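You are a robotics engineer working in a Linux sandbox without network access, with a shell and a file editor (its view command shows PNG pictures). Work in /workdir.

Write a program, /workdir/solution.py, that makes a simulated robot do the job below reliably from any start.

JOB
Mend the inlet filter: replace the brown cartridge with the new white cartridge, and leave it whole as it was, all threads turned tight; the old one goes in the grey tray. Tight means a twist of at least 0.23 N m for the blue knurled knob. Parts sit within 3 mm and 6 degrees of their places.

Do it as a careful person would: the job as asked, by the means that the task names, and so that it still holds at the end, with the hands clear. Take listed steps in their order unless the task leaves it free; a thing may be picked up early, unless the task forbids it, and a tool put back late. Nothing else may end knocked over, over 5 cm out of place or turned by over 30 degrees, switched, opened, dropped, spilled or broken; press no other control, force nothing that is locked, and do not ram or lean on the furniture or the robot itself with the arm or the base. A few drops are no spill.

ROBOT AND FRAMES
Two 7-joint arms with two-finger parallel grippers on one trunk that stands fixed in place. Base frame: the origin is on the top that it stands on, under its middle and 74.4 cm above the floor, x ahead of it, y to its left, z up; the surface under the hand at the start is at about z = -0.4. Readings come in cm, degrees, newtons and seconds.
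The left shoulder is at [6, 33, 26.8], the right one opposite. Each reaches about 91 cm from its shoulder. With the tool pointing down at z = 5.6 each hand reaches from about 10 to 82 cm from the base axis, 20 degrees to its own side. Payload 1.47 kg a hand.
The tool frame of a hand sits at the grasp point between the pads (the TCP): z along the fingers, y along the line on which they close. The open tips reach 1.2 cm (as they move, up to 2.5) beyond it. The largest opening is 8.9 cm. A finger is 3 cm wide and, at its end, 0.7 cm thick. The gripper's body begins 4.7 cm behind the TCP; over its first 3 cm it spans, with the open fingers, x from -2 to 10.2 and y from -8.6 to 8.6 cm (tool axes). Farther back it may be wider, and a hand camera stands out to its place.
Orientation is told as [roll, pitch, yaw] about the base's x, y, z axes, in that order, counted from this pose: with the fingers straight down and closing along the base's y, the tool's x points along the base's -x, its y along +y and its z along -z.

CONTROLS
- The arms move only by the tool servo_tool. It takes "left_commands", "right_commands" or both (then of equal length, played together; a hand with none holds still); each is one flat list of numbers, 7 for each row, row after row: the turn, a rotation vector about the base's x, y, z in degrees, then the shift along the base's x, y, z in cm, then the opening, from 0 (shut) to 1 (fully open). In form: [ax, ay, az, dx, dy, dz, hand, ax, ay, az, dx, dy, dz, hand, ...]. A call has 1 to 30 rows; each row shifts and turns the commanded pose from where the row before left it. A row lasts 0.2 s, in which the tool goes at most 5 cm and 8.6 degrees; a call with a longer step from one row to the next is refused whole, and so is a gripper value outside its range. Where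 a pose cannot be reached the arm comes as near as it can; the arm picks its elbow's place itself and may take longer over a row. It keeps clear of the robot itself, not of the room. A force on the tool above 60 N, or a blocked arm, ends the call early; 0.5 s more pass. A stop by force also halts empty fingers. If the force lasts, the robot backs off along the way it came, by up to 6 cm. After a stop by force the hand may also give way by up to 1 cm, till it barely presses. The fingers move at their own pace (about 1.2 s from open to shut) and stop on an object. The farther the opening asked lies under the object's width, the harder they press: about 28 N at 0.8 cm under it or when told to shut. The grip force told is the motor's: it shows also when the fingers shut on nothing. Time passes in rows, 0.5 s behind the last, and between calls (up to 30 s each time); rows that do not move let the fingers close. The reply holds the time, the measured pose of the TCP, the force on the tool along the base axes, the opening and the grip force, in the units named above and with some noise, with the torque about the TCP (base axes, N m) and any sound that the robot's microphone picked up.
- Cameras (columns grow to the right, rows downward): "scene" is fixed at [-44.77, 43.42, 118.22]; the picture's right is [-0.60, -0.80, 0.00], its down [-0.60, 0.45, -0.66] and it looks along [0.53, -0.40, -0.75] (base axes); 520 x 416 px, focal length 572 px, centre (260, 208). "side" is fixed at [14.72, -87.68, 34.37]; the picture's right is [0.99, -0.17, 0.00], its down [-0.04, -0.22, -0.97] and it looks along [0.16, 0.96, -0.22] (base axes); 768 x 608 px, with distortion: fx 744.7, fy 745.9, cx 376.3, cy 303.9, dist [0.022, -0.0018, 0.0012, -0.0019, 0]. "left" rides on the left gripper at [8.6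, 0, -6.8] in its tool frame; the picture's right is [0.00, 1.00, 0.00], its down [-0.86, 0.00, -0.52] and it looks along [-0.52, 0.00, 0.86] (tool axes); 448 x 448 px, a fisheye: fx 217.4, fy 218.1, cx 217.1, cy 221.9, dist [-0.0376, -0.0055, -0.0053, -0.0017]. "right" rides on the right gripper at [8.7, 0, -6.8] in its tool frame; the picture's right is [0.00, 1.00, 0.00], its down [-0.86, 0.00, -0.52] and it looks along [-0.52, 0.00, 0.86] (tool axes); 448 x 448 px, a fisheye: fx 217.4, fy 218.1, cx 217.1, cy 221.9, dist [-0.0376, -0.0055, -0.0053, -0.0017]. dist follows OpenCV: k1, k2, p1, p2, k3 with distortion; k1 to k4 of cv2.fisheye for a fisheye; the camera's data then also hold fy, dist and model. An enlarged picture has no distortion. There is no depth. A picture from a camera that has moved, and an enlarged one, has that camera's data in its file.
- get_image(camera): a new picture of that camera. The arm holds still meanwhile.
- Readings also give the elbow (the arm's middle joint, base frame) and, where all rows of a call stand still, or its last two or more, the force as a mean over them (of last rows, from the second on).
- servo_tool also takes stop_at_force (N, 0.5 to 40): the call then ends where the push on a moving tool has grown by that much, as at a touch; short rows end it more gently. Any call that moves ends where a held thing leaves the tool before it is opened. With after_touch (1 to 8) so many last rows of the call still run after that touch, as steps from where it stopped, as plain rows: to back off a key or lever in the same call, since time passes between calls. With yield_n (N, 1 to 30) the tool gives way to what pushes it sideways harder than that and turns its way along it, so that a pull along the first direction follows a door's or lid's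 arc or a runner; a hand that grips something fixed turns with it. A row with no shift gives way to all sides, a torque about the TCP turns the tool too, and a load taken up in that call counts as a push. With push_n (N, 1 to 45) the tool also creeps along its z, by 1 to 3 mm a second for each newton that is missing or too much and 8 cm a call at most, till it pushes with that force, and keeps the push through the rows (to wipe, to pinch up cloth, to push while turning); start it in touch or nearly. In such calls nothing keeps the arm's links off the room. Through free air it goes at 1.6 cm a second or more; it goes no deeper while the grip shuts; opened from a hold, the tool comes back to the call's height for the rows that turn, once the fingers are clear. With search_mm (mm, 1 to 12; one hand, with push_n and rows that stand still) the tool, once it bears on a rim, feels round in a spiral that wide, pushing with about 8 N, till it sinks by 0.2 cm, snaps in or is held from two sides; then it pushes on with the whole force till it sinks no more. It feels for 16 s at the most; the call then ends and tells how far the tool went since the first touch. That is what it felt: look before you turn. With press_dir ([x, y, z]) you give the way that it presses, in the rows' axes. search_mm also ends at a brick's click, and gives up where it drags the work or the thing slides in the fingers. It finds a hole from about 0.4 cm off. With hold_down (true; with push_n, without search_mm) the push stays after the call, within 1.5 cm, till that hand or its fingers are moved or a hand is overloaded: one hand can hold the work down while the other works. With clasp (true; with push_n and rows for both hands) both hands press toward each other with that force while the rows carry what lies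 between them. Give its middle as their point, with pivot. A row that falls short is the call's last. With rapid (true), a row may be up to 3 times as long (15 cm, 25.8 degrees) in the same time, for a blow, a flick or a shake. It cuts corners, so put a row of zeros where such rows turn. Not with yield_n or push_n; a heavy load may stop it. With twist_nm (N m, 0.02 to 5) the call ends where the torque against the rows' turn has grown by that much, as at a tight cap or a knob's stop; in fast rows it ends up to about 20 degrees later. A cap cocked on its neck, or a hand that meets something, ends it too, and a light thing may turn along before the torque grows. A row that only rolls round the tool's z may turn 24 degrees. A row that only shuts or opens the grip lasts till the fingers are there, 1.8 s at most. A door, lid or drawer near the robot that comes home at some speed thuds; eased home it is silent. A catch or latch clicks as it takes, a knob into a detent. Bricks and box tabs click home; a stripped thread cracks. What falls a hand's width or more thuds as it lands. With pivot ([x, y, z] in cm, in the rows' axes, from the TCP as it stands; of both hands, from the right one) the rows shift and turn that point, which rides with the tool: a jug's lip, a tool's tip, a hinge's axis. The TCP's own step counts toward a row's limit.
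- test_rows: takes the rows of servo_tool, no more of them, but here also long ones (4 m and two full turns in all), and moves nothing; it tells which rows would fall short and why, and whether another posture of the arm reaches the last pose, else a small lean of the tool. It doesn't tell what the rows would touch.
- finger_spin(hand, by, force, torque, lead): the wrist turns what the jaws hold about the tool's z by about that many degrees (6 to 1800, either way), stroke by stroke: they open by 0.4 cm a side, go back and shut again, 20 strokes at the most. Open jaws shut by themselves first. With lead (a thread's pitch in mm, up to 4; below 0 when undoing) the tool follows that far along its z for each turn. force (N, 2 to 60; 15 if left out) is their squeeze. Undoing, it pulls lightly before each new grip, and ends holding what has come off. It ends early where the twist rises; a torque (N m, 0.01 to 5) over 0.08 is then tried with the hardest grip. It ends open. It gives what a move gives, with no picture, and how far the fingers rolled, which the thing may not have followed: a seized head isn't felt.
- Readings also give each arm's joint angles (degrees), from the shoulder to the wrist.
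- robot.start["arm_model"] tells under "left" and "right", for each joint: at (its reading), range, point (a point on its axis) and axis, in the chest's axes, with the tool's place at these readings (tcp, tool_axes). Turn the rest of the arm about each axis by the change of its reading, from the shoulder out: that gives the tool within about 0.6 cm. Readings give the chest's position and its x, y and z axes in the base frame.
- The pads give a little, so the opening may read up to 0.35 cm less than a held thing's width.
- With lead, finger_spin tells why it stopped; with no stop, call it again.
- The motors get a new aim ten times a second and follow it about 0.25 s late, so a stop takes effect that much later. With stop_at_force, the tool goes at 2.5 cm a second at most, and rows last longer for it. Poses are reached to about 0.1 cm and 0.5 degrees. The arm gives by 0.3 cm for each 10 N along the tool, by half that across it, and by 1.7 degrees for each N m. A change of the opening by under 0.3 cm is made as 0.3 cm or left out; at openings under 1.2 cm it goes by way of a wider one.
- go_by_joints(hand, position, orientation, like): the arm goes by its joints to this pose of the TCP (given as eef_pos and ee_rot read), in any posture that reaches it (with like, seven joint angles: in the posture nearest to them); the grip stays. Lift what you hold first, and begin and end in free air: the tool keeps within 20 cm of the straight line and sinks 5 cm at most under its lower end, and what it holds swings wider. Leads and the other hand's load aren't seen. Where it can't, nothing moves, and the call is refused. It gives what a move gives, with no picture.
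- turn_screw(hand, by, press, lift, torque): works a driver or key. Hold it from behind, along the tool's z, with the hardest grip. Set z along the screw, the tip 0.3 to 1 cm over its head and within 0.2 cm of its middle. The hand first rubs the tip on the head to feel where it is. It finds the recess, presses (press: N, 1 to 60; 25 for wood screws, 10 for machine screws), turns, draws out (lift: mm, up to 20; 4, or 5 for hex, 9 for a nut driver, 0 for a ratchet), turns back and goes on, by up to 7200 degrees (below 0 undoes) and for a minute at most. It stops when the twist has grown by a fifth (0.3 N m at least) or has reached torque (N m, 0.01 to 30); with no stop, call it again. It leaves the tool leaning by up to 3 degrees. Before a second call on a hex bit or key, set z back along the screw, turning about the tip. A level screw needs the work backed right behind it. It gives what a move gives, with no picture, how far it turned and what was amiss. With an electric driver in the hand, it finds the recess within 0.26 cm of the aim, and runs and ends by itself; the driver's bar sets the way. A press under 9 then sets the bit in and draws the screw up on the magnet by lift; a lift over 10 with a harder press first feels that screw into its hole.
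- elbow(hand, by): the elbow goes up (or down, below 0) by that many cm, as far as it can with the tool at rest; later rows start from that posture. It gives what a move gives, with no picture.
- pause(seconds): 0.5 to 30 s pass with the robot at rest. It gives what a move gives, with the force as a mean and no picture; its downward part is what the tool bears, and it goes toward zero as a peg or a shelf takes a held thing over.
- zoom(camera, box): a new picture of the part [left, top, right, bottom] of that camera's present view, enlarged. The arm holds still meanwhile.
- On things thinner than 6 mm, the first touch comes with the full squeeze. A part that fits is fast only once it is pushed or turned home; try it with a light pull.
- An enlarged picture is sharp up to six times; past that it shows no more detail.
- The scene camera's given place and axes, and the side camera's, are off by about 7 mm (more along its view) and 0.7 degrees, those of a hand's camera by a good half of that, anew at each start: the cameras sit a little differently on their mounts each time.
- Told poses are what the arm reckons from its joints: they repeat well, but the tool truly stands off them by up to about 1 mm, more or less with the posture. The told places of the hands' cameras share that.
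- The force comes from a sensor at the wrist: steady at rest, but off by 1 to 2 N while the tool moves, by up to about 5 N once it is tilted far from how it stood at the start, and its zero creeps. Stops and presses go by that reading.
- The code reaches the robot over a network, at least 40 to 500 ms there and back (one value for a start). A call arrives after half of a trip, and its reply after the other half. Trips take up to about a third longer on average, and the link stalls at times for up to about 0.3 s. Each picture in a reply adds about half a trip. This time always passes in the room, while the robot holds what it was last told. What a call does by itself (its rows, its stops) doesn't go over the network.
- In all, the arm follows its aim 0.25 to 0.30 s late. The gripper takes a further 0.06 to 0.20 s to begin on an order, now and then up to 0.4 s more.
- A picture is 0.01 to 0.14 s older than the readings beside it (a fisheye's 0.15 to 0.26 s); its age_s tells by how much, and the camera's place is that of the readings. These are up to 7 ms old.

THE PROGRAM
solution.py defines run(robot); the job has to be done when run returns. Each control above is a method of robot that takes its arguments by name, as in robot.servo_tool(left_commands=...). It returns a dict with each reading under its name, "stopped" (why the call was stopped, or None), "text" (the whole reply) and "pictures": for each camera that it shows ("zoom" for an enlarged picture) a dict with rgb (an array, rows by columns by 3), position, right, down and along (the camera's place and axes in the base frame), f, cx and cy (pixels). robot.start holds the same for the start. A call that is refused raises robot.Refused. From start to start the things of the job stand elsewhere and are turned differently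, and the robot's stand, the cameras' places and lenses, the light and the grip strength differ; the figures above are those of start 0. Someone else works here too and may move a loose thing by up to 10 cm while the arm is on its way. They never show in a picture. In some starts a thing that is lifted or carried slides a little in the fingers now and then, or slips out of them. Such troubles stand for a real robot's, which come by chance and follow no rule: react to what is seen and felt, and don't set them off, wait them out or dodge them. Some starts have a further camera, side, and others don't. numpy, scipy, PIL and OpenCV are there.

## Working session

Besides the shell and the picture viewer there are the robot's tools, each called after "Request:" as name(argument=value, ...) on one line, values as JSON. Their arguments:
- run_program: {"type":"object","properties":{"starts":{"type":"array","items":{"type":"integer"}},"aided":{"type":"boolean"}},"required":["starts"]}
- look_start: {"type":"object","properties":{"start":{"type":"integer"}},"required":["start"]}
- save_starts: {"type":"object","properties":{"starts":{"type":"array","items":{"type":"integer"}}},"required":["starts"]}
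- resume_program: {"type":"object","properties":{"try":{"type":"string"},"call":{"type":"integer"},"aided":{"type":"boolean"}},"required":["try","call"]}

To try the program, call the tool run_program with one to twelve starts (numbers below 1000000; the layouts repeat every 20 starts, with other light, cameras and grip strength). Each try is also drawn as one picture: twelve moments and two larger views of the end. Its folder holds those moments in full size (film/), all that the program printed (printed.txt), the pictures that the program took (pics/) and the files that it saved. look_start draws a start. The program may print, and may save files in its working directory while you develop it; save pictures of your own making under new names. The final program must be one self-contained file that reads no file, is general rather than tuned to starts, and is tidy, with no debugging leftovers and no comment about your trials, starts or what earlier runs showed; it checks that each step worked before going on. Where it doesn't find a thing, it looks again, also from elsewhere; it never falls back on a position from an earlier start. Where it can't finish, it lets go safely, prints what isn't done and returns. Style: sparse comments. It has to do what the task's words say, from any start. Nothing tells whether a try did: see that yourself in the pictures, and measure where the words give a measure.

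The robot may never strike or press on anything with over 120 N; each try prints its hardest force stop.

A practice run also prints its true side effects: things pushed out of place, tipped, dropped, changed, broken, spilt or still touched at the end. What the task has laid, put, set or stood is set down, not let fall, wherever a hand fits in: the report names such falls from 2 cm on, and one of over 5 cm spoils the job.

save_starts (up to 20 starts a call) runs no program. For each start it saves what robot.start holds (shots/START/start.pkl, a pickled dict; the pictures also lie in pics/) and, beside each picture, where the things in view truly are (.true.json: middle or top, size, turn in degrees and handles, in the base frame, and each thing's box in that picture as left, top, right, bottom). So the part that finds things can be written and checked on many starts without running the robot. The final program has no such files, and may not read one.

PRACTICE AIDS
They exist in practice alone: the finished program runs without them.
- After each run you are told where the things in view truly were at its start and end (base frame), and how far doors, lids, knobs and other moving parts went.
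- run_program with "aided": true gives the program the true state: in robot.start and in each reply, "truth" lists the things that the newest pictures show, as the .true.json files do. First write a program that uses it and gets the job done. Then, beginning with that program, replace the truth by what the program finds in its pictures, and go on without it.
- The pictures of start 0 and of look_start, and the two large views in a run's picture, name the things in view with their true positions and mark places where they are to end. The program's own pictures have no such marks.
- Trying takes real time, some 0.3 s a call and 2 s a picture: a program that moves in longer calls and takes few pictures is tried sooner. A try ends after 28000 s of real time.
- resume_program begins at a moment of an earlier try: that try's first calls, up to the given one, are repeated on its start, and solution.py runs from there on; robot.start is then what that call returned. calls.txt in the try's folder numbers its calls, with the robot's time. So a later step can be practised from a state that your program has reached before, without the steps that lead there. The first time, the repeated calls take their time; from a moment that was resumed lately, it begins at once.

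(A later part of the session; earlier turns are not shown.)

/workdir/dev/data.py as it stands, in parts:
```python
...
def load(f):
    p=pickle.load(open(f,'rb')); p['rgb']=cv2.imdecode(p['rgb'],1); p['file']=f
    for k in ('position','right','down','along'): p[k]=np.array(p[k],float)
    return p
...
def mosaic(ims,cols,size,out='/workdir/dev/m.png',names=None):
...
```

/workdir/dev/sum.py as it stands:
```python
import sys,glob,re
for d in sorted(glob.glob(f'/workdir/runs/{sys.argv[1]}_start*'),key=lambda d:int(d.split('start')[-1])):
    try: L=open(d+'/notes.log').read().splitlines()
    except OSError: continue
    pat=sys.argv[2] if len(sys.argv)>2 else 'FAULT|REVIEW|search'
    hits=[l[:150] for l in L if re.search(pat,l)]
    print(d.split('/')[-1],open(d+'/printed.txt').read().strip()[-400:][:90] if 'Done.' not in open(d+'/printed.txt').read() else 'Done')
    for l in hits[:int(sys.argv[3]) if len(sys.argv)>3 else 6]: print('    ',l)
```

```bash
cd /workdir && cat src/f_job.py
```

```text
class Job:
    def __init__(self, robot):
        self.robot = robot
        self.arm = Arm(robot, "left")
        self.bench = None
        self.held = None  # the part in the fingers
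        self.hold = None  # and its pose in the tool's frame
        self.setbacks = 0

    @property
    def favoured_yaw(self):
        return (90, 140, 45, 180, 10)[self.setbacks % 5]

    # Moving about

    def route(self, goal, shape, room, ceiling):
        """Poses that lead over all that is in the way, low while a part is carried; None if there are none."""
        arm, (place, yaw, lean, opening) = self.arm, goal
        start = (flat(arm.aim), arm.yaw, arm.lean, opening)
        stations = [start] + arm.line(flat(place), yaw, lean, step=2.0 if self.held else 3.0, start=start)
        levels, least = [], None
        for spot, heading, slant, _ in stations:
            points = spot + shape @ attitude(heading, slant).T
            tried = self.bench.table + np.arange(CARRY if self.held else CRUISE, ceiling) - points[:, 2].min()
            gaps = room.gap(points + tried[:, None, None] * UP)
            least = min(0.8, gaps.max() - 0.1) if least is None else least
            if gaps.max() < least:
                return None
            levels.append(tried[np.argmax(gaps >= min(2.0, gaps.max() - 0.2))])
        levels = ndimage.maximum_filter1d(levels, 3)
        levels[0], levels[-1] = max(levels[0], arm.aim[2]), max(levels[-1], place[2])
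        levels = np.minimum(np.maximum.accumulate(levels), np.maximum.accumulate(levels[::-1])[::-1])
        apart = np.abs(np.subtract.outer(*[np.arange(len(levels))] * 2))
        poses = [(arm.aim, arm.yaw, arm.lean, arm.opening)]
        for (spot, *rest), level in zip(stations, np.max(levels - 2.0 * apart, 1)):
            poses += arm.line(spot + UP * level, *rest, step=3.7 if len(poses) > 1 else 2.0, start=poses[-1])
        return poses[1:] + arm.line(place, step=2.0, start=poses[-1])

    def go(self, options, opening, part=None):
        """Goes to the best of the options (place, yaw, lean, hover, cost), and stops by hover above it."""
        arm = self.arm
        room = Room(self.bench.heights(part), self.bench.table)
        hand = hand_shape(opening)
        ranked = []
        for place, yaw, lean, hover, cost in options:
            yaw = arm.unwound(place, yaw)
            points = place + hand @ attitude(yaw, lean).T
            if room.gap(points + UP * hover) > 0.5:
                cost += 2 * max(2.5 - room.gap(points), 0) ** 2 + abs(yaw - self.favoured_yaw) / 60
                ranked.append((cost, place, yaw, lean, hover))
        ranked.sort(key=lambda option: option[0])
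        if self.held:
            shape, opening = np.vstack([hand, body(self.held, self.hold)]), arm.opening
        else:
            shape, room = hand, Room(self.bench.heights(None), self.bench.table)
        for ceiling in (24, 36):
            for _, place, yaw, lean, hover in ranked:
                poses = self.route((place + UP * hover, yaw, lean, opening), shape, room, ceiling)
                if poses and arm.reaches(poses + arm.line(place, start=poses[-1])):
                    arm.play(poses + poses[-1:])
                    self.check_hold()
                    return place, yaw, lean
        raise Fault("there is no clear way")

    def check_hold(self):
        if self.held and not self.arm.grips(self.held):
            raise Slipped("the part left the fingers")

    def rise(self):
        """Draws the hand and its load straight up, clear of the rod if it is near."""
        arm = self.arm
        shape = np.vstack([hand_shape(arm.opening)] + ([body(self.held, self.hold)] if self.held else []))
        lowest = arm.aim[2] + (shape @ arm.aim_axes.T)[:, 2].min() - self.bench.table
        clear = ROD_TOP + 1.2 if length(flat(arm.aim - self.bench.rod)) < 4 else CARRY
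        if lowest < clear and arm.feel(arm.aim + UP * (clear - lowest), 15, 0.5):
            raise Fault("the hand was held back")
        self.check_hold()

    # Looking

    def survey(self):
        arm, views = self.arm, []
        for place, yaw in SURVEY:
            arm.move(place + turn([0, 0, 100 * self.setbacks]) @ [min(self.setbacks, 1) * 4, 0, 0], yaw)
            views.append(arm.look())
        self.bench = Bench(views)
        return True

    def gauge(self):
        """Finds the rod's axis and the camera's mounting by looking round the cap, and its height by touch."""
        arm, bench = self.arm, self.bench
        cap, views = bench.poses[BOWL], []
        arm.move(flat(cap.centre) + UP * max(arm.aim[2], 30), self.favoured_yaw, 0.0, FULL_OPEN)
        for yaw, lean, rise in ((self.favoured_yaw, 0.0, 11), (STROKE[1], 0.0, 9), (100, -18.0, 9), (STROKE[0], 0.0, 7)):
            arm.move(mark_of(BOWL, cap) + UP * rise, yaw, lean)
            views.append(arm.close_up(mark_of(BOWL, cap), 5))
            if len(views) == 1:
                cap = fit(views, BOWL, cap, (2, 2, 0.5), reach=1.8)
        cap = fit(views, BOWL, cap, (2, 2, 0.7), mount=MOUNT_SPREAD, reach=1.5)
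        if cap.match < 0.6:
            raise Fault("the filter's cap was not recognised")
        top = cap.centre + UP * (BOWL.height / 2 + TIP)
        arm.move(top + UP * 4, opening=4.6)
        arm.steer(top + UP * 3, STROKE[0])
        if not arm.feel(top - UP * 1.5, 3, 0.15) or arm.place[2] > top[2] + 1.3:
            raise Fault("the cap was not felt where it was seen")
        bench.rod, bench.table = flat(cap.centre), arm.place[2] - TIP - BOWL.height - BOWL.seat
        arm.move(arm.aim + UP * 0.6)
        cap = fit(views, BOWL, bench.seated(BOWL), (1, 1, 0), mount=MOUNT_SPREAD, reach=1.0)
        bench.rod, arm.mount = flat(cap.centre), views[0].mount
        note('gauge', bench.rod, bench.table, top[2] - arm.place[2] + 0.6, cap.match, arm.mount) #dev
        bench.poses.update({part: bench.seated(part) for part in (KNOB, BOWL, ORANGE, BLACK, OLD)})
        bench.poses[NEW] = standing(NEW, bench.poses[NEW].centre, bench.table)
        return True

    def look(self):
        view = self.arm.look()
        if self.held:
            view.blank(view.bare, self.held, self.held_pose())
        return view

    def overlook(self, point):
        inward = unit(flat(MIDDLE - point))
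        options = [(flat(point) + inward * shift + UP * (self.bench.table + 22), yaw, 0.0, 0.0, shift)
                   for shift in (0, 5, 10, 16, 24) for yaw in range(0, 360, 45)]
        self.go(options, self.arm.opening if self.held else FULL_OPEN, self.held)
        view = self.look()
        self.bench.review(view)
        return view

    def refit(self, part, pose, reach=1.0):
        """Looks closely at where a part should be."""
        view = self.arm.close_up(mark_of(part, pose), part.radius + 1.2 + reach)
        if self.bench.on_rod(pose):
            return self.bench.settled(part, fit([view], part, pose, (0.2, 0.2, 1), reach=reach))
        return fit([view], part, pose, tilt=(0, 0, 10 * (pose.tilt > 10)), reach=reach)

    def seek_on_rod(self, part):
        bench = self.bench
        guesses = [standing(part, bench.rod, bench.table + foot) for foot in np.arange(part.seat, ROD_TOP + 1, 1.2)]
        view = self.arm.close_up(np.mean([mark_of(part, guess) for guess in guesses], 0), 7)
        return bench.settled(part, best_of(fit([view], part, guess, (0.2, 0.2, 1), (3, 3, 0)) for guess in guesses))

    def sightings(self, part):
        bench = self.bench
        for point in [bench.poses[part].centre] + [np.array(place) for place, _ in SURVEY[::-1]]:
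            view = self.overlook(point)
            yield self.refit(part, bench.poses[part])
            if part is not KNOB and length(flat(self.arm.place - bench.rod)) < 12:
                yield self.seek_on_rod(part)
            for place in bench.places_of(part, view):
                yield self.refit(part, standing(part, place, bench.table), 1.5)

    def locate(self, part):
        bench = self.bench
        if part is KNOB and bench.on_rod(bench.poses[part]) and self.grip_knob():
            return bench.seated(part)
        for pose in self.sightings(part):
            note('sighting', part.name, pose.centre, pose.tilt, pose.match, truth_of(part)) #dev
            if pose.match > 0.65:
                bench.poses[part] = pose
                return pose
        raise Fault(f"the {part.name} was not found")

    # Taking and setting down

    def grasp(self, part, pose, yaw, lean):
        """The TCP's place for gripping a part near its upper end."""
        axes = attitude(yaw, lean)
        if lean == 0 and pose.tilt < 15:
            return pose.centre + UP * (part.height / 2 - part.depth + TIP)
        place = pose.centre + pose.axis * max(part.height / 2 - 1.5, 0) - axes @ [-0.4, 0, TIP - 0.9]
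        lowest = place[2] + (hand_shape(2 * part.radius) @ axes.T)[:, 2].min()
        return place + UP * max(self.bench.table + 0.25 - lowest, 0)

    def pick(self, part, pose):
        arm, bench = self.arm, self.bench
        if part is KNOB and bench.on_rod(pose):
            return self.unscrew()
        leans = (0.0,) if bench.on_rod(pose) else (0.0, 20.0, -30.0)
        ways = [(yaw, lean, abs(lean) / 3) for lean in leans for yaw in range(0, 360, 15)]
        options = [(self.grasp(part, pose, yaw, lean), yaw, lean, 4.5, cost) for yaw, lean, cost in ways]
        _, yaw, lean = self.go(options, 2 * part.radius + 1.8, part)
        seen = self.refit(part, pose, 0.6)
        note('hover', part.name, yaw, lean, seen.centre - pose.centre, seen.match) #dev
        if seen.match < 0.55 or length(seen.centre - pose.centre) > 0.7:
            raise Fault(f"the {part.name} is no longer where it was")
        place = self.grasp(part, seen, yaw, lean)
        arm.steer(place + UP * 3.3, yaw, lean)
        if arm.feel(place, 5, 0.4) and arm.place[2] > place[2] + 0.4:
            raise Fault("the fingers met something")
        arm.fingers(2 * part.radius - 0.9)
        if not arm.grips(part):
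            raise Fault(f"the {part.name} was not gripped")
        self.take(part, seen)
        self.rise()

    def take(self, part, pose):
        axes = self.arm.axes
        self.held, self.hold = part, Pose((pose.centre - self.arm.place) @ axes * [1, 0, 1], pose.axis @ axes)

    def held_pose(self):
        return Pose(self.arm.place + self.arm.axes @ self.hold.centre, self.arm.axes @ self.hold.axis)

    def release(self):
        arm, part = self.arm, self.held
        pose = self.held_pose()
        self.bench.poses[part] = Pose(pose.centre, UP if pose.tilt < 18 else pose.axis)
        self.held = None
        arm.fingers(2 * part.radius + 1.5)

    def bring(self, spots):
        """Holds the part over one of the spots, upright or else on its side; gives the TCP's place on landing."""
        part, hold = self.held, self.hold
        lean = (np.degrees(np.arctan2(-hold.axis[0], -hold.axis[2])) + 67) % 90 - 67
        lean = 0.0 if abs(lean) < 3 else lean
        shape = np.vstack([hand_shape(2 * part.radius), body(part, hold)])
        drop = -(shape @ attitude(0, lean).T)[:, 2].min()
        options = [(spot - flat(attitude(yaw, lean) @ hold.centre) + UP * drop, yaw, lean, CARRY, 3.0 * rank)
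                   for rank, spot in enumerate(spots) for yaw in range(0, 360, 15)]
        return self.go(options, 2 * part.radius + 1.5, part)[0]

    def set_down(self, place):
        arm, part = self.arm, self.held
        if not arm.feel(place + UP * 1.0, 3, 0.5) and not arm.feel(place - UP * 1.0, 3, 0.2):
            raise Fault(f"the {part.name} found no support")
        note('down', part.name, place, arm.yaw, arm.lean, arm.place[2] - place[2]) #dev
        if arm.place[2] > place[2] + 1.2:
            raise Fault(f"the {part.name} met something")
        self.release()
        self.bench.poses[part].centre[2] += place[2] - arm.place[2]

    def park(self):
        self.set_down(self.bring(self.bench.free_spots(self.held, self.arm.place)))

    def scrap(self):
        bench = self.bench
        self.overlook(bench.tray.centre)
        floor = flat(bench.tray.centre) + UP * (bench.table + TRAY_FLOOR)
        place = self.bring([floor + turn([0, 0, bench.tray.yaw]) @ [shift, 0, 0] for shift in (0, 2.8, -2.8)])
        view = self.look()
        if np.nansum(view.plan(view.bare, floor[2])[bench.tray.outside(CELLS) < -1]) > 6:
            raise Fault("the tray is no longer where it was")
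        self.set_down(place)

    # Work on the rod

    def held_straight(self):
        return -self.hold.axis[2] > np.cos(np.radians(5)) and abs(self.hold.centre[0]) < 0.5

    def align(self, yaws):
        """Holds the part over the rod; gives the yaw, or None if it has shifted in the fingers."""
        arm, part, hold = self.arm, self.held, self.hold
        over = standing(part, self.bench.rod, self.bench.table + ROD_TOP + 2).centre
        fall = ROD_TOP + 2 - part.seat
        options = [(over - attitude(yaw) @ hold.centre - UP * fall, yaw, 0.0, fall, 0.0) for yaw in yaws]
        _, yaw, _ = self.go(options, 2 * part.radius + 1.5, part)
        guess = self.held_pose()
        view = arm.close_up(mark_of(part, guess), part.radius + 1.6)
        loose = fit([view], part, guess, (1, 1, 1), (10, 10, 0))
        seen = fit([view], part, guess, (1, 1, 0), reach=0.4)
        note('held', part.name, (loose.centre - guess.centre) @ arm.axes, loose.tilt, loose.match, (seen.centre - arm.place) @ arm.axes, seen.match) #dev
        shifted = seen.match < 0.45 or length(loose.centre - guess.centre) > 0.4 or loose.tilt > 6
        if shifted and loose.match > 0.5:
            self.take(part, loose)
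        if shifted:
            return None
        hold.centre = (seen.centre - arm.place) @ arm.axes
        return yaw

    def lower(self, foot, yaw, force, step):
        """Lowers the held part along the rod's axis; tells whether it met resistance."""
        arm = self.arm
        place = standing(self.held, self.bench.rod, self.bench.table + foot).centre - attitude(yaw) @ self.hold.centre
        arm.adopt()
        arm.play([(flat(place) + UP * (arm.aim[2] - 0.1), yaw, 0.0, arm.opening)])
        return arm.feel(place, force, step)

    def foot_height(self):
        return self.held_pose().centre[2] - self.held.height / 2 - self.bench.table

    def slide_on(self, yaw):
        arm, part = self.arm, self.held
        self.lower(ROD_TOP + 0.5, yaw, 5, 0.5)
        if not self.lower(ROD_TOP - 0.6, yaw, 6, 0.3):
            self.lower(part.seat - 0.5, yaw, 8, 0.4)
        for _ in range(3):
            note('foot', self.foot_height() - part.seat, arm.reading('ft_force')) #dev
            if self.foot_height() < part.seat + 0.25:
                break
            arm.play([(arm.aim, arm.yaw, arm.lean, arm.opening)] * 2, push_n=8, search_mm=3)
            note('search', arm.reply['text'][-300:]) #dev
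            arm.adopt()
            arm.move(arm.aim + UP * 0.1)
            arm.feel(arm.aim - UP * (self.foot_height() - part.seat + 0.5), 8, 0.4)
        self.check_hold()
        if self.foot_height() > part.seat + 0.8:
            raise Fault(f"the {part.name} did not slide home")
        self.release()

    def grip_knob(self):
        """Tells whether the knob is on the rod, and holds it if so."""
        arm, bench = self.arm, self.bench
        place = bench.rod + UP * (bench.table + KNOB.seat + 0.55 + TIP)
        if length(arm.aim - place) > 1:
            self.go([(place, STROKE[0], 0.0, 3.0, 0.0)], 5.2, KNOB)
            arm.steer(place + UP * 2.4, STROKE[0])
        if arm.feel(place, 5):
            raise Fault("the fingers met something")
        arm.fingers(KNOB_SHUT)
        return arm.grips(KNOB)

    def regrip(self, place, yaw):
        arm = self.arm
        opened = (arm.aim, arm.yaw, arm.lean, KNOB_OPEN)
        arm.play([opened] + arm.line(place, yaw, 0.0, start=opened))
        arm.adopt()
        arm.play([(place, yaw, 0.0, KNOB_OPEN)] + [(place, yaw, 0.0, KNOB_SHUT)] * 2)
        if not arm.grips(KNOB):
            raise Fault("the knob was not gripped")

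    def comes_off(self):
        """Pulls lightly on the gripped knob."""
        arm, place = self.arm, self.arm.aim
        if not arm.feel(place + UP * 0.8, 4, 0.1):
            return True
        arm.play([(place, arm.yaw, arm.lean, arm.opening)])
        return False

    def unscrew(self):
        arm, bench = self.arm, self.bench
        place = bench.rod + UP * arm.aim[2]
        for stroke in range(24):
            if stroke:
                self.regrip(place, STROKE[0])
            place = place + UP * STROKE_LEAD * (stroke < 14)
            arm.play(arm.line(place, STROKE[1]))
            if self.comes_off():
                note('strokes', stroke + 1) #dev
                self.take(KNOB, standing(KNOB, arm.place, bench.table + ROD_TOP + 0.7))
                return self.rise()
        raise Fault("the knob did not come off")

    def start_thread(self):
        """Sets the held knob on the rod and gives it a first turn; gives the height of its foot."""
        arm = self.arm
        self.lower(ROD_TOP + 0.5, STROKE[1], 3, 0.4)
        if not self.lower(KNOB.seat + 0.2, STROKE[1], 3, 0.1):
            raise Fault("the knob did not meet the rod")
        foot = self.foot_height()
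        note('knob lands', foot) #dev
        self.held, self.bench.poses[KNOB] = None, self.bench.seated(KNOB)
        arm.play([(arm.aim - UP * 0.08, arm.yaw, arm.lean, arm.opening)])
        return foot

    def screw_down(self, foot):
        """Turns the gripped knob till it seats, slowly near the end, and then up to the torque."""
        arm, bench = self.arm, self.bench
        place = arm.aim
        for stroke in range(26):
            if stroke or arm.yaw < STROKE[1] - 5:
                place = bench.rod + UP * max(place[2], bench.table + KNOB.seat + 0.35 + TIP)
                self.regrip(place, STROKE[1])
            count = 18 if foot - stroke * STROKE_LEAD > KNOB.seat + 0.35 else 60
            poses = [(place - UP * STROKE_LEAD * t, STROKE[1] + (STROKE[0] - STROKE[1]) * t, 0.0, KNOB_SHUT)
                     for t in np.arange(1, count + 1) / count]
            place = poses[-1][0]
            if arm.play(poses, twist_nm=0.12) and self.tighten():
                note('tight after', stroke, arm.yaw) #dev
                return
        raise Fault("the knob did not get tight")

    def tighten(self):
        """Tells whether small steps bring the twist up to the torque. The reading flutters, so peaks count."""
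        arm = self.arm
        self.regrip(self.bench.rod + UP * arm.aim[2], STROKE[1] - 60)
        peaks = []
        for _ in range(25):
            twists = []
            for yaw in [arm.yaw - 3] * 3:
                arm.play(arm.line(yaw=yaw))
                twists.append(arm.reading("torque")[2])
            peaks.append(max(twists))
            if SPY.truth: arm.look() #dev
            note('twist', arm.yaw, np.array(twists), SPY.truth.get('blue knurled knob', {}).get('yaw')) #dev
            if peaks[-1] > TORQUE and len(peaks) > 1 and peaks[-2] > 0.6 * TORQUE:
                return True
            if len(peaks) > 5 and min(peaks[-6:]) > 0.65 * TORQUE:
                return True
            if len(peaks) > 3 and max(peaks[-4:]) < 0.25 * TORQUE:
                break
        return False

    def knob_is_home(self):
        arm, bench = self.arm, self.bench
        top = bench.rod + UP * (bench.table + KNOB.seat + KNOB.height + TIP + 0.15)
        arm.fingers(KNOB_OPEN)
        arm.move(top + UP * 2, step=1.5)
        arm.fingers(1.6)
        arm.feel(top - UP * 0.5, 3, 0.15)
        excess = arm.place[2] - top[2]
        note('knob top', excess) #dev
        arm.move(top + UP * 3)
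        return abs(excess) < 0.25

    # The steps: each does what is next and tells whether its aim is seen to be reached

    def take_off(self, part):
        if not self.held:
            pose = self.locate(part)
            if pose.tilt < 10 and length(flat(pose.centre - self.bench.rod)) > part.radius + 5.5:
                return True
            self.pick(part, pose)
        self.park()

    def discard(self):
        if not self.held:
            pose = self.locate(OLD)
            if self.bench.tray.outside(pose.centre) < -1.2 and pose.centre[2] < self.bench.table + 3:
                return True
            self.pick(OLD, pose)
        self.scrap()

    def put_on(self, part):
        if not self.held:
            pose = self.locate(part)
            if length(pose.centre - self.bench.seated(part).centre) < 0.1:
                return True
            self.pick(part, pose)
        yaw = self.align(range(0, 360, 15)) if self.held_straight() else None
        if yaw is None:
            self.park()
        else:
            self.slide_on(yaw)

    def screw_on(self):
        foot = KNOB.seat
        if not self.held:
            pose = self.locate(KNOB)
            if not self.bench.on_rod(pose):
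                self.pick(KNOB, pose)
        if self.held:
            if not self.held_straight() or self.align(STROKE[1:]) is None:
                return self.park()
            foot = self.start_thread()
        self.screw_down(foot)
        if self.knob_is_home():
            return True
        if self.grip_knob():
            self.unscrew()
            self.park()

    def recover(self):
        """Lets go of what is not held fast, and gets clear."""
        arm = self.arm
        arm.reply = self.robot.pause(seconds=0.5)
        if self.held and not arm.grips(self.held):
            self.release()
        elif not self.held:
            arm.fingers(max(arm.opening, arm.reading("width") + 1.2))
        if self.bench:
            self.rise()

    def persist(self, step, *parts):
        self.setbacks, why = 0, None
        for _ in range(14):
            try:
                if why:
                    self.recover()
                why = None
                if step(*parts):
                    return
            except (Fault, self.robot.Refused) as fault:
                note('FAULT', step.__name__, [part.name for part in parts], fault) #dev
                self.setbacks, why = self.setbacks + 1, fault
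        raise Fault(why or "it did not hold")

    def prepare(self):
        other = Arm(self.robot, "right")
        for arm in (self.arm, other):
            arm.move(flat(arm.aim) + UP * 41)
        other.take_posture((30, 72, 42), 150, [45, 0, -105, 85, 0, 90, -90])
        self.arm.take_posture((34, 16, 40), 60, [30, -25, 0, 115, 0, 90, -90])
        return True

    def withdraw(self):
        if self.held:
            self.park()
        if self.bench:
            self.go([(MIDDLE + UP * 36, yaw, 0.0, 0.0, 0.0) for yaw in range(0, 360, 45)], FULL_OPEN)
        return True


def run(robot):
    robot = Spy(robot) #dev
    job = Job(robot)
    steps = [("make room for the left arm", job.prepare), ("find the things", job.survey),
             ("measure the filter", job.gauge),
             *[(f"take off the {part.name}", job.take_off, part) for part in (KNOB, BOWL, ORANGE, BLACK)],
             ("put the brown cartridge in the tray", job.discard),
             *[(f"put on the {part.name}", job.put_on, part) for part in (NEW, BLACK, ORANGE, BOWL)],
             ("screw the knob tight", job.screw_on), ("check the tray", job.discard)]
    try:
        while steps:
            note('STEP', steps[0][0]) #dev
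            job.persist(*steps[0][1:])
            steps.pop(0)
        print("Done.")
    except Fault as fault:
        print(f"Stopped, as {fault}. Not done: {'; '.join(step[0] for step in steps)}.")
    try:
        job.persist(job.withdraw)
    except Fault as fault:
        print(f"The hand is not clear, as {fault}.")
```

```bash
cd /workdir && python dev/sum.py 021 'held knob' 20 | cut -c1-140; echo; grep -n -A40 'STEP screw' runs/021_start105/notes.log | cut -c1-150 | head -50
```

```text
021_start3 Done
     300 held knob [ 0.    0.04 -0.07] 1.55 0.72 [-0.05  0.03  1.79] 0.72
021_start17 Done
     335 held knob [-0.18  0.08  0.13] 11.32 0.65 [-0.13  0.09  1.83] 0.64
     354 held knob [-0.21  0.05  0.26] 12.82 0.65 [-0.05  0.01  1.79] 0.6
     373 held knob [-0.21  0.06  0.17] 9.24 0.69 [-0.1   0.05  1.83] 0.7
     392 held knob [-0.17  0.03  0.15] 9.13 0.7 [-0.01  0.01  1.81] 0.59
     411 held knob [-0.12  0.06  0.22] 11.36 0.68 [0.06 0.03 1.78] 0.61
     430 held knob [-0.15  0.05  0.2 ] 11.12 0.7 [-0.01  0.04  1.73] 0.64
     449 held knob [-0.17  0.    0.2 ] 9.6 0.66 [-0.03 -0.02  1.8 ] 0.64
     468 held knob [-0.09  0.03  0.01] 4.14 0.69 [-0.12  0.02  1.79] 0.6
021_start101 Done
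     353 held knob [ 0.02 -0.09 -0.  ] 2.95 0.72 [ 0.01 -0.1   1.78] 0.71
021_start102 Done
     288 held knob [-0.03  0.01  0.05] 1.08 0.8 [0.04 0.01 1.73] 0.76
021_start105 Stopped, as it did not hold. Not done: screw the knob tight; check the tray.
     292 held knob [-0.05  0.04  0.23] 13.28 0.75 [0.11 0.02 1.81] 0.64
     311 held knob [-0.24  0.05  0.37] 10.81 0.66 [-0.01 -0.01  1.77] 0.65
     330 held knob [-0.14  0.08  0.33] 12.47 0.75 [0.12 0.02 1.73] 0.65
     349 held knob [-0.17  0.04  0.28] 10.48 0.72 [0.02 0.   1.77] 0.64
     368 held knob [-0.09  0.04  0.28] 10.47 0.74 [ 0.11 -0.    1.77] 0.64
     387 held knob [-0.17  0.08  0.32] 9.99 0.7 [-0.02  0.02  1.81] 0.65
     406 held knob [-0.15  0.06  0.26] 10.13 0.68 [-0.01  0.03  1.79] 0.64
     425 held knob [-0.12  0.09  0.24] 11.81 0.72 [0.03 0.05 1.76] 0.61
     444 held knob [-0.13  0.04  0.34] 12.29 0.75 [ 0.1  -0.01  1.76] 0.61
     463 held knob [-0.11  0.04  0.3 ] 13.1 0.79 [ 0.11 -0.01  1.75] 0.64
     482 held knob [-0.19  0.08  0.3 ] 12.68 0.72 [0.05 0.02 1.81] 0.62
     501 held knob [-0.19  0.07  0.3 ] 12.37 0.71 [0.07 0.04 1.76] 0.6
     530 held knob [-0.11  0.07  0.27] 12.07 0.79 [0.13 0.02 1.75] 0.64
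021_start107 Done
     287 held knob [-0.04  0.04  0.02] 2.77 0.65 [-0.07  0.03  1.73] 0.66
021_start109 Done
     299 held knob [-0.09  0.04  0.01] 2.43 0.82 [-0.1   0.04  1.75] 0.81
021_start112 Done
     296 held knob [ 0.03  0.01 -0.05] 2.68 0.72 [-0.    0.01  1.77] 0.7
021_start113 Done
     348 held knob [ 0.04  0.01 -0.05] 1.01 0.76 [-0.02  0.01  1.75] 0.78
021_start116 Done
     277 held knob [-0.15 -0.01  0.29] 13.16 0.76 [ 0.13 -0.03  1.79] 0.65
     296 held knob [-0.16 -0.02  0.26] 7.09 0.71 [ 0.14 -0.04  1.75] 0.68
     315 held knob [-0.14 -0.02  0.22] 5.97 0.74 [ 0.09 -0.02  1.75] 0.7
021_start118 Done
     277 held knob [-0.12  0.08  0.17] 7.09 0.68 [0.06 0.04 1.81] 0.64
     296 held knob [-0.18  0.08  0.19] 11.26 0.74 [-0.05  0.05  1.79] 0.62
     315 held knob [-0.22  0.06  0.31] 12.54 0.7 [0.05 0.02 1.82] 0.6
     334 held knob [-0.2  0.1  0.3] 14.69 0.7 [0.01 0.05 1.77] 0.64
     353 held knob [-0.24  0.08  0.33] 12.09 0.68 [0.02 0.03 1.74] 0.65
     372 held knob [-0.15  0.08  0.16] 7.89 0.71 [-0.    0.05  1.74] 0.64
     391 held knob [-0.23  0.11  0.3 ] 13.43 0.71 [-0.01  0.07  1.76] 0.65
     410 held knob [-0.22  0.08  0.23] 15.31 0.79 [-0.04  0.05  1.76] 0.66
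     429 held knob [-0.15  0.1   0.17] 4.76 0.7 [-0.04  0.08  1.76] 0.64
021_start119 Done
     307 held knob [-0.1   0.06  0.14] 8.71 0.66 [0.07 0.04 1.78] 0.69
     326 held knob [-0.14  0.08  0.25] 6.84 0.61 [0.09 0.07 1.8 ] 0.61
     345 held knob [-0.13  0.09  0.2 ] 8.85 0.65 [0.06 0.07 1.77] 0.68
     364 held knob [-0.24  0.03  0.34] 10.44 0.66 [0.07 0.02 1.77] 0.64
     383 held knob [-0.1   0.09  0.09] 4.54 0.7 [-0.11  0.09  1.78] 0.66

55:278 STEP screw the knob tight
56-282 sighting knob [15.01 12.14  0.64] 0.0 0.95 ([15.1, 11.9, 0.7], 0)
57-285 hover knob 75.0 0.0 [-0.02 -0.21  0.  ] 0.93
58-292 held knob [-0.05  0.04  0.23] 13.28 0.75 [0.11 0.02 1.81] 0.64
59-296 down knob [15.27 12.27  2.76] 45.0 -12.47 -0.01
60-301 sighting knob [14.94 11.99  0.77] 0.0 0.93 ([15.0, 11.8, 0.7], 0)
61-304 hover knob 90.0 0.0 [ 0.02 -0.24  0.  ] 0.9
62-311 held knob [-0.24  0.05  0.37] 10.81 0.66 [-0.01 -0.01  1.77] 0.65
63-315 down knob [15.04 12.07  2.87] 60.0 -10.57 -0.05
64-320 sighting knob [15.04 12.09  0.71] 0.0 0.94 ([15.0, 11.9, 0.7], 0)
65-323 hover knob 90.0 0.0 [ 0.02 -0.2   0.  ] 0.93
66-330 held knob [-0.14  0.08  0.33] 12.47 0.75 [0.12 0.02 1.73] 0.65
67-334 down knob [15.21 12.21  2.77] 45.0 -12.09 -0.01
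68-339 sighting knob [15.14 12.23  0.74] 0.0 0.94 ([15.1, 12.1, 0.7], 0)
69-342 hover knob 75.0 0.0 [-0.02 -0.24  0.  ] 0.9
70-349 held knob [-0.17  0.04  0.28] 10.48 0.72 [0.02 0.   1.77] 0.64
71-353 down knob [15.07 12.12  2.79] 60.0 -9.85 -0.03
72-358 sighting knob [14.83 12.03  0.74] 0.0 0.94 ([14.8, 11.9, 0.7], 0)
73-361 hover knob 90.0 0.0 [-0.01 -0.22  0.  ] 0.93
74-368 held knob [-0.09  0.04  0.28] 10.47 0.74 [ 0.11 -0.    1.77] 0.64
75-372 down knob [15.17 12.17  2.79] 45.0 -9.9 0.01
76-377 sighting knob [14.84 11.95  0.75] 0.0 0.94 ([14.8, 11.8, 0.7], 0)
77-380 hover knob 90.0 0.0 [-0.02 -0.21  0.  ] 0.93
78-387 held knob [-0.17  0.08  0.32] 9.99 0.7 [-0.02  0.02  1.81] 0.65
79-391 down knob [15.04 12.08  2.83] 60.0 -9.79 -0.02
80-396 sighting knob [14.99 11.93  0.68] 0.0 0.91 ([15.0, 11.8, 0.7], 0)
81-399 hover knob 90.0 0.0 [-0.03 -0.18  0.  ] 0.91
82-406 held knob [-0.15  0.06  0.26] 10.13 0.68 [-0.01  0.03  1.79] 0.64
83-410 down knob [15.07 12.13  2.72] 60.0 -10.21 -0.0
84-415 sighting knob [14.98 11.88  0.68] 0.0 0.93 ([15.0, 11.7, 0.7], 0)
85-418 hover knob 90.0 0.0 [ 0.01 -0.17  0.  ] 0.94
86-425 held knob [-0.12  0.09  0.24] 11.81 0.72 [0.03 0.05 1.76] 0.61
87-429 down knob [15.18 12.18  2.73] 45.0 -11.51 -0.01
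88-434 sighting knob [14.66 11.91  0.73] 0.0 0.93 ([14.6, 11.8, 0.7], 0)
89-437 hover knob 90.0 0.0 [ 0.02 -0.2   0.  ] 0.94
90-444 held knob [-0.13  0.04  0.34] 12.29 0.75 [ 0.1  -0.01  1.76] 0.61
91-448 down knob [15.18 12.18  2.82] 45.0 -11.86 -0.02
92-453 sighting knob [15.05 12.14  0.73] 0.0 0.93 ([15.0, 12.0, 0.7], 0)
93-456 hover knob 75.0 0.0 [-0.04 -0.19  0.  ] 0.94
94-463 held knob [-0.11  0.04  0.3 ] 13.1 0.79 [ 0.11 -0.01  1.75] 0.64
95-467 down knob [15.22 12.22  2.8 ] 45.0 -12.34 -0.03
```

```bash
cd /workdir && for s in 118 116; do echo == $s; grep -E 'STEP|held|FAULT|tight after|strokes' runs/021_start$s/notes.log | cut -c1-130; done; ls runs/021_start118 | head -20
```

```text
== 118
0 STEP make room for the left arm
4 STEP find the things
12 STEP measure the filter
25 STEP take off the knob
69 strokes 9
79 STEP take off the bowl
99 STEP take off the orange ring
119 STEP take off the black ring
139 STEP put the brown cartridge in the tray
163 STEP put on the white cartridge
177 held white cartridge [-0.11  0.    0.12] 0.74 1.0 [ 0.  -0.   3.3] 1.0
188 STEP put on the black ring
202 held black ring [-0.12  0.02  0.1 ] 0.68 0.88 [-0.02  0.02  1.46] 0.93
213 STEP put on the orange ring
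227 held orange ring [-0.05 -0.01  0.07] 0.78 0.91 [-0.02 -0.02  1.72] 0.91
238 STEP put on the bowl
252 held bowl [-0.08 -0.03  0.05] 0.63 0.95 [-0.   -0.    4.64] 0.94
263 STEP screw the knob tight
277 held knob [-0.12  0.08  0.17] 7.09 0.68 [0.06 0.04 1.81] 0.64
296 held knob [-0.18  0.08  0.19] 11.26 0.74 [-0.05  0.05  1.79] 0.62
315 held knob [-0.22  0.06  0.31] 12.54 0.7 [0.05 0.02 1.82] 0.6
334 held knob [-0.2  0.1  0.3] 14.69 0.7 [0.01 0.05 1.77] 0.64
353 held knob [-0.24  0.08  0.33] 12.09 0.68 [0.02 0.03 1.74] 0.65
372 held knob [-0.15  0.08  0.16] 7.89 0.71 [-0.    0.05  1.74] 0.64
391 held knob [-0.23  0.11  0.3 ] 13.43 0.71 [-0.01  0.07  1.76] 0.65
410 held knob [-0.22  0.08  0.23] 15.31 0.79 [-0.04  0.05  1.76] 0.66
429 held knob [-0.15  0.1   0.17] 4.76 0.7 [-0.04  0.08  1.76] 0.64
500 tight after 11 109.0
505 STEP check the tray
== 116
0 STEP make room for the left arm
4 STEP find the things
12 STEP measure the filter
25 STEP take off the knob
69 strokes 9
79 STEP take off the bowl
99 STEP take off the orange ring
119 STEP take off the black ring
139 STEP put the brown cartridge in the tray
163 STEP put on the white cartridge
177 held white cartridge [-0.05 -0.05  0.04] 0.33 0.97 [ 0.01 -0.05  3.29] 0.97
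188 STEP put on the black ring
202 held black ring [-0.06 -0.05  0.08] 2.15 0.91 [-0.02 -0.06  1.5 ] 0.94
213 STEP put on the orange ring
227 held orange ring [-0.03 -0.04  0.09] 1.65 0.94 [ 0.06 -0.03  1.71] 0.93
238 STEP put on the bowl
252 held bowl [-0.04 -0.06  0.02] 0.64 0.96 [ 0.05 -0.06  4.6 ] 0.96
263 STEP screw the knob tight
277 held knob [-0.15 -0.01  0.29] 13.16 0.76 [ 0.13 -0.03  1.79] 0.65
296 held knob [-0.16 -0.02  0.26] 7.09 0.71 [ 0.14 -0.04  1.75] 0.68
315 held knob [-0.14 -0.02  0.22] 5.97 0.74 [ 0.09 -0.02  1.75] 0.7
421 tight after 11 82.0
426 STEP check the tray
calls.log
calls.txt
film
film.png
notes.log
p000_left.pkl
p000_right.pkl
p006_left.pkl
p008_left.pkl
p010_left.pkl
p012_left.pkl
p015_zoom.pkl
p017_zoom.pkl
p019_zoom.pkl
p021_zoom.pkl
p078_left.pkl
p079_zoom.pkl
p082_left.pkl
p083_zoom.pkl
p086_zoom.pkl
```

```bash
cd /workdir/dev && cat > t_held.py <<'EOF'
from data import *
import re
ims=[];names=[]
for s,n in ((105,292),(105,330),(118,334),(17,354),(116,277),(102,288),(109,299),(113,348),(3,300)):
    p=load(f'/workdir/runs/021_start{s}/p{n:03d}_zoom.pkl'); ims.append(p['rgb']); t=p['truth']['blue knurled knob']; names.append(f'{s} tilt {t["tilt"]}')
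mosaic(ims,3,400,names=names)
EOF
python t_held.py
```

```text
(no output)
```

View /workdir/dev/m.png

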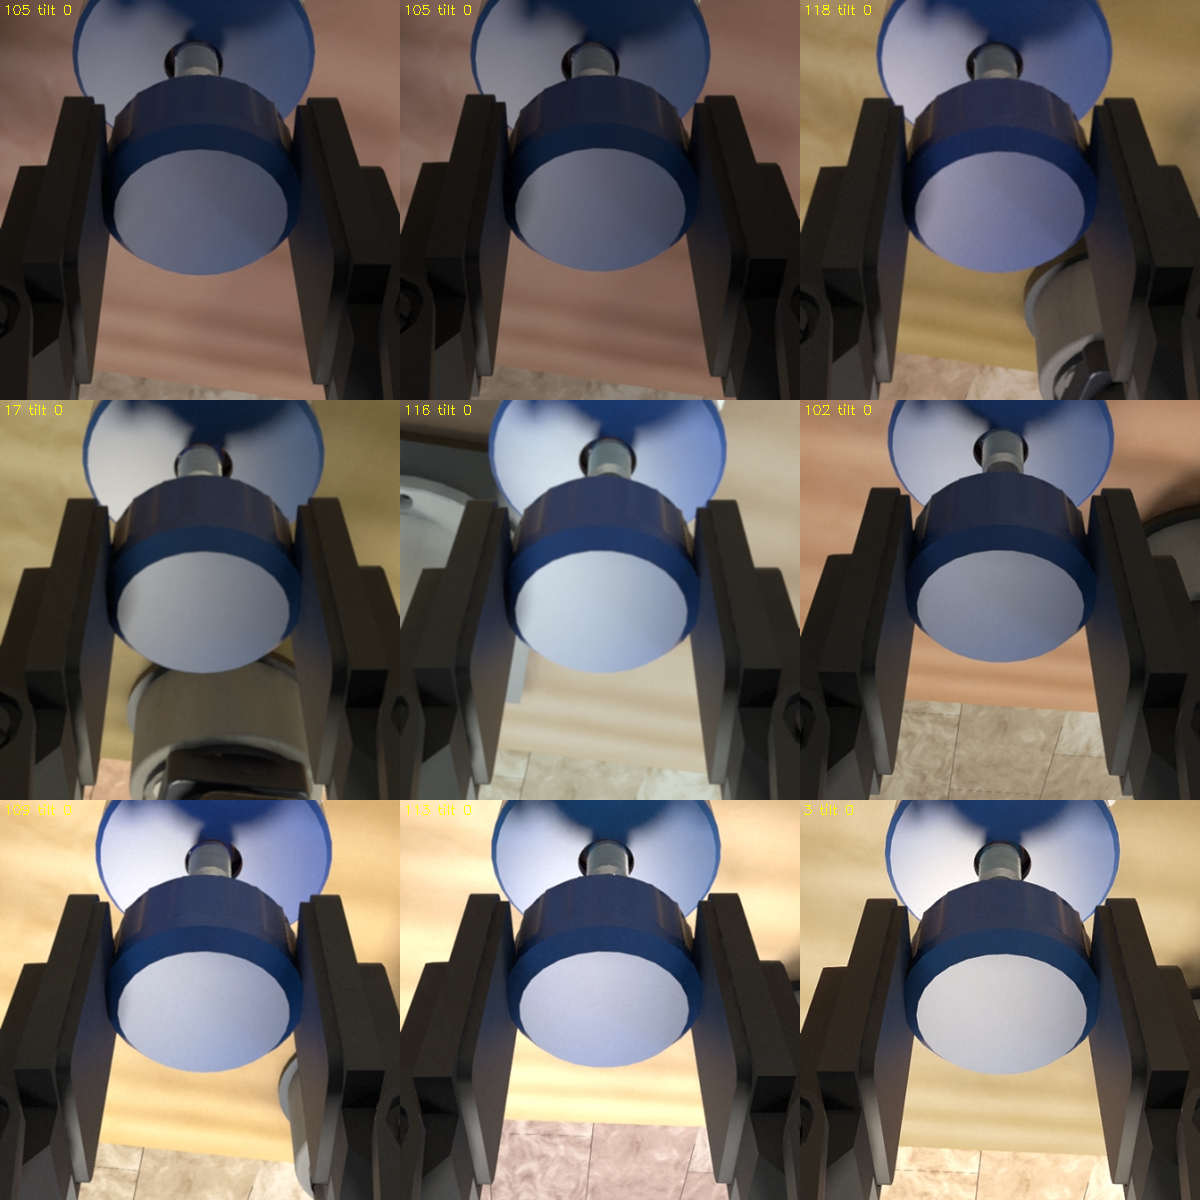

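```bash
cd /workdir && python dev/sum.py 021 'foot [1-9]|foot 0\.[3-9]|FAULT|search' 20 | cut -c1-120; grep -n -B6 -A3 'sank' runs/021_start17/calls.log | cut -c1-230 | head -14; python dev/sum.py 021 'held [wbo]' 20 | awk '{print}' | cut -c1-110 | grep -v Done | awk -F'[][]' '{split($2,a," "); if (a[1]^2+a[2]^2+a[3]^2>0.04) print}'
```

```text
021_start3 Done
     184 FAULT put_on ['white cartridge'] the part left the fingers
021_start17 Done
     267 foot 2.02 [-0.1  0.5  1. ]
     268 FAULT put_on ['orange ring'] stopped in row 2 (left hand): it sank and bears again, or is held from two sides; 
     279 foot 1.97 [0.  0.6 0.9]
     280 FAULT put_on ['orange ring'] stopped in row 2 (left hand): it sank and bears again, or is held from two sides; 
021_start101 Done
     147 FAULT take_off ['black ring'] the part left the fingers
     247 foot 2.07 [-0.1 -0.4  0.6]
     248 FAULT put_on ['orange ring'] stopped in row 2 (left hand): it sank and bears again, or is held from two sides; 
     278 foot 2.39 [ 2.4 -3.6  0.8]
     279 FAULT put_on ['orange ring'] stopped in row 2 (left hand): it sank and bears again, or is held from two sides; 
021_start102 Done
     245 FAULT put_on ['bowl'] the bowl is no longer where it was
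021_start105 Stopped, as it did not hold. Not done: screw the knob tight; check the tray.
     513 FAULT screw_on [] the knob is no longer where it was
021_start107 Done
021_start109 Done
     243 foot 2.05 [-0.7 -0.2  0.1]
     244 FAULT put_on ['orange ring'] stopped in row 2 (left hand): it sank and bears again, or is held from two sides; 
021_start112 Done
     180 FAULT put_on ['white cartridge'] the white cartridge is no longer where it was
021_start113 Done
     189 FAULT put_on ['white cartridge'] the part left the fingers
     236 foot 4.35 [ 0.   0.  -0.5]
     237 FAULT put_on ['black ring'] stopped in row 2 (left hand): it sank and bears again, or is held from two sides; t
     292 foot 2.05 [-0.7 -0.1  0. ]
     293 FAULT put_on ['orange ring'] stopped in row 2 (left hand): it sank and bears again, or is held from two sides; 
021_start116 Done
021_start118 Done
021_start119 Done
     166 FAULT discard [] the brown cartridge is no longer where it was
262-262 servo_tool 1 t 410.2 [24.86, 5.78, 17.08] [0.1, 0.0, 119.8] F [0.4, -0.3, 0.5] T [0.04, 0.05, 0.0] w 4.08 21.7 E [-7. 31. 54.] J7 -26.6  
263-263 servo_tool 3 5 t 411.4 [24.88, 5.79, 15.75] [0.1, 0.0, 119.8] F [0.2, -0.1, 0.4] T [0.02, 0.02, 0.01] w 4.08 22.0 E [-7. 31. 54.] J7 -27.2  
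264-264 servo_tool 1 t 412.2 [24.81, 5.87, 15.64] [-0.4, -0.2, 120.4] F [0.4, -0.5, 0.3] T [0.08, 0.05, 0.01] w 4.08 21.2 E [-7. 31. 54.] J7 -26.3  
265-265 servo_tool 4 6 t 413.6 [24.79, 5.83, 14.54] [-0.3, -0.2, 120.3] F [0.6, -0.4, 0.3] T [0.06, 0.08, 0.01] w 4.08 22.2 E [-6. 30. 54.] J7 -26.1  
266-266 servo_tool 1 t 414.5 [24.77, 5.82, 14.44] [0.1, 0.0, 119.8] F [0.4, -0.1, 0.4] T [0.01, 0.05, 0.01] w 4.08 22.0 E [-6. 30. 54.] J7 -27.0  
267-267 servo_tool 9 8 t 416.0 [24.78, 5.77, 13.59] [0.1, -0.1, 119.9] F [-0.1, 0.5, 1.0] T [0.02, 0.04, 0.01] w 4.08 21.9 E [-5. 30. 54.] J7 -26.6 stopped in row 5 (left hand): the force on the tool changed by as much as w 
268:268 servo_tool 2 8 3 t 419.7 [24.73, 5.89, 11.55] [0.1, 0.2, 119.9] F [0.5, 0.1, 1.0] T [0.0, 0.07, 0.01] w 4.08 22.0 E [-4. 30. 55.] J7 -26.2 stopped in row 2 (left hand): it sank and bears again, or is held from two  {'the l
269-269 pause 0.5 t 420.8 [24.72, 5.89, 11.55] [0.1, 0.2, 119.8] F [0.2, -0.1, 0.5] T [0.01, 0.02, 0.01] w 4.08 22.0 E [-4. 30. 55.] J7 -26.2  
270-270 servo_tool 10 15 t 423.4 [24.7, 5.88, 16.34] [0.1, 0.3, 119.8] F [0.5, -0.2, 0.1] T [0.03, 0.06, 0.0] w 4.08 21.9 E [-7. 31. 53.] J7 -26.8  
271-271 test_rows {'left_commands': 6} every row is in reach
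--
274-274 servo_tool 1 t 426.0 [24.79, 5.76, 17.02] [-0.2, -0.4, 120.3] F [0.3, -0.2, 0.3] T [0.02, 0.03, 0.01] w 4.08 22.0 E [-7. 31. 54.] J7 -25.6  
275-275 servo_tool 3 5 t 427.2 [24.77, 5.78, 15.69] [-0.2, -0.4, 120.4] F [0.3, -0.1, 0.3] T [0.02, 0.04, 0.01] w 4.08 21.2 E [-6. 31. 54.] J7 -25.4  
276-276 servo_tool 1 t 428.1 [24.84, 5.87, 15.61] [0.1, 0.3, 119.9] F [0.3, 0.0, 0.6] T [-0.01, 0.03, 0.01] w 4.08 21.6 E [-6. 31. 54.] J7 -26.5  
     182 held white cartridge [-0.2   0.03  0.52] 1.17 1.0 [0.26 0.15 3.22] 0.5
     253 held orange ring [ 0.36  0.13 -0.34] 4.82 0.72 [ 0.02 -0.07  1.7 ] 0.85
     272 held orange ring [-0.11 -0.06  0.3 ] 0.77 0.84 [0.24 0.07 1.72] 0.61
     284 held orange ring [-0.39 -0.13  0.34] 1.49 0.9 [0.23 0.07 1.72] 0.6
     205 held white cartridge [-0.22  0.    0.04] 0.7 0.91 [-0.16 -0.    3.24] 0.91
     242 held black ring [ 0.1  -0.04  0.42] 0.62 0.8 [ 0.3  -0.    1.52] 0.46
```

```bash
cd /workdir && python dev/sum.py 021 'twist|knob top|lands' 30 | cut -c1-100 | head -120
```

```text
021_start3 Done
     304 knob lands 13.04
     349 twist 127.0 [ 0.33  0.36 -0.23] 32.0
     353 twist 124.0 [ 0.49  0.22 -0.14] 29.0
     357 twist 121.0 [0.61 0.52 0.41] 27.0
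     361 knob top 0.03
021_start17 Done
     472 knob lands 13.0
     517 twist 127.0 [ 0.39  0.27 -0.13] 114.0
     521 twist 124.0 [ 0.44 -0.01  0.27] 111.0
     525 twist 121.0 [0.55 0.58 0.55] 109.0
     529 knob top 0.03
021_start101 Done
     357 knob lands 13.05
     402 twist 127.0 [0.28 0.26 0.21] -153.0
     406 twist 124.0 [ 0.48 -0.13  0.44] -156.0
     410 twist 121.0 [0.46 0.52 0.07] -159.0
     414 knob top 0.02
021_start102 Done
     292 knob lands 13.03
     337 twist 127.0 [0.36 0.09 0.25] -4.0
     341 twist 124.0 [0.46 0.3  0.12] -5.0
     345 twist 121.0 [0.41 0.33 0.07] -5.0
     349 twist 118.0 [0.44 0.06 0.27] -6.0
     353 twist 115.0 [0.31 0.27 0.16] -6.0
     357 twist 112.0 [0.25 0.33 0.1 ] -6.0
     361 twist 109.0 [ 0.3   0.29 -0.15] -6.0
     365 twist 106.0 [ 0.26  0.21 -0.14] -6.0
     369 twist 103.0 [ 0.19 -0.03 -0.08] -6.0
     373 twist 100.0 [0.28 0.3  0.26] -6.0
     377 twist 97.0 [0.51 0.32 0.22] -6.0
     381 twist 94.0 [0.55 0.48 0.48] -7.0
     385 knob top 0.06
021_start105 Stopped, as it did not hold. Not done: screw the knob tight; check the tray.
021_start107 Done
     291 knob lands 13.03
     336 twist 127.0 [ 0.3   0.02 -0.02] -80.0
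     340 twist 124.0 [0.16 0.14 0.09] -83.0
     344 twist 121.0 [ 0.29  0.03 -0.05] -85.0
     348 twist 118.0 [0.27 0.15 0.2 ] -88.0
     352 twist 115.0 [0.55 0.29 0.54] -91.0
     356 twist 112.0 [0.66 0.37 0.55] -94.0
     360 knob top 0.03
021_start109 Done
     303 knob lands 13.01
     348 twist 127.0 [-0.04  0.33  0.27] 35.0
     352 twist 124.0 [0.5  0.45 0.02] 32.0
     356 twist 121.0 [0.65 0.46 0.49] 30.0
     360 knob top 0.02
021_start112 Done
     300 knob lands 13.01
     348 twist 127.0 [0.25 0.26 0.07] 46.0
     352 twist 124.0 [0.25 0.24 0.01] 45.0
     356 twist 121.0 [0.3  0.2  0.27] 44.0
     360 twist 118.0 [0.35 0.29 0.18] 42.0
     364 twist 115.0 [0.56 0.34 0.39] 40.0
     368 knob top 0.04
021_start113 Done
     352 knob lands 13.07
     399 twist 127.0 [ 0.12 -0.03  0.02] 17.0
     403 twist 124.0 [0.14 0.15 0.1 ] 17.0
     407 twist 121.0 [0.22 0.18 0.16] 16.0
     411 twist 118.0 [ 0.31  0.05 -0.03] 14.0
     415 twist 115.0 [0.43 0.28 0.35] 13.0
     419 twist 112.0 [0.43 0.33 0.17] 12.0
     423 twist 109.0 [0.43 0.25 0.32] 11.0
     427 twist 106.0 [0.35 0.21 0.21] 11.0
     431 twist 103.0 [0.36 0.35 0.31] 11.0
     435 twist 100.0 [0.25 0.06 0.12] 11.0
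     439 twist 97.0 [0.26 0.18 0.2 ] 11.0
     443 twist 94.0 [ 0.13 -0.08  0.13] 11.0
     447 twist 91.0 [ 0.12  0.01 -0.17] 11.0
     451 twist 88.0 [0.21 0.18 0.13] 11.0
     455 twist 85.0 [0.44 0.36 0.36] 11.0
     459 twist 82.0 [0.44 0.39 0.33] 10.0
     463 twist 79.0 [0.45 0.37 0.36] 10.0
     467 twist 76.0 [0.38 0.32 0.15] 10.0
     471 twist 73.0 [0.32 0.3  0.26] 10.0
     475 twist 70.0 [0.27 0.28 0.24] 10.0
     479 twist 67.0 [0.26 0.19 0.18] 10.0
     483 twist 64.0 [0.21 0.12 0.08] 10.0
     487 twist 61.0 [0.24 0.19 0.18] 10.0
     491 twist 58.0 [0.18 0.16 0.12] 10.0
     495 twist 55.0 [0.27 0.2  0.16] 10.0
     504 twist 127.0 [0.29 0.28 0.17] 10.0
     508 twist 124.0 [0.25 0.13 0.08] 10.0
     512 twist 121.0 [0.2  0.14 0.09] 10.0
     516 twist 118.0 [0.14 0.1  0.06] 10.0
021_start116 Done
     319 knob lands 13.22
     361 twist 127.0 [0.31 0.3  0.24] 86.0
     365 twist 124.0 [0.4  0.33 0.16] 85.0
     369 twist 121.0 [0.39 0.33 0.24] 85.0
     373 twist 118.0 [0.36 0.36 0.17] 84.0
     377 twist 115.0 [0.3  0.15 0.33] 84.0
     381 twist 112.0 [0.28 0.3  0.07] 84.0
     385 twist 109.0 [0.23 0.11 0.01] 84.0
     389 twist 106.0 [0.24 0.12 0.08] 84.0
     393 twist 103.0 [0.14 0.11 0.09] 85.0
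     397 twist 100.0 [0.17 0.18 0.13] 85.0
     401 twist 97.0 [0.43 0.37 0.4 ] 84.0
     405 twist 94.0 [0.46 0.36 0.38] 83.0
     409 twist 91.0 [0.45 0.4  0.37] 82.0
     413 twist 88.0 [0.45 0.4  0.33] 82.0
     417 twist 85.0 [0.39 0.29 0.21] 82.0
     421 twist 82.0 [0.34 0.22 0.25] 82.0
     425 knob top 0.01
021_start118 Done
     433 knob lands 13.18
     476 twist 127.0 [ 0.23 -0.22  0.28] 39.0
     480 twist 124.0 [ 0.33 -0.05 -0.18] 36.0
     484 twist 121.0 [ 0.49 -0.07  0.32] 36.0
     488 twist 118.0 [0.39 0.25 0.23] 36.0
     492 twist 115.0 [0.29 0.38 0.21] 36.0
     496 twist 112.0 [0.38 0.49 0.42] 36.0
     500 twist 109.0 [0.63 0.16 0.02] 34.0
     504 knob top 0.04
021_start119 Done
     387 knob lands 13.03
     432 twist 127.0 [0.34 0.15 0.25] 102.0
```

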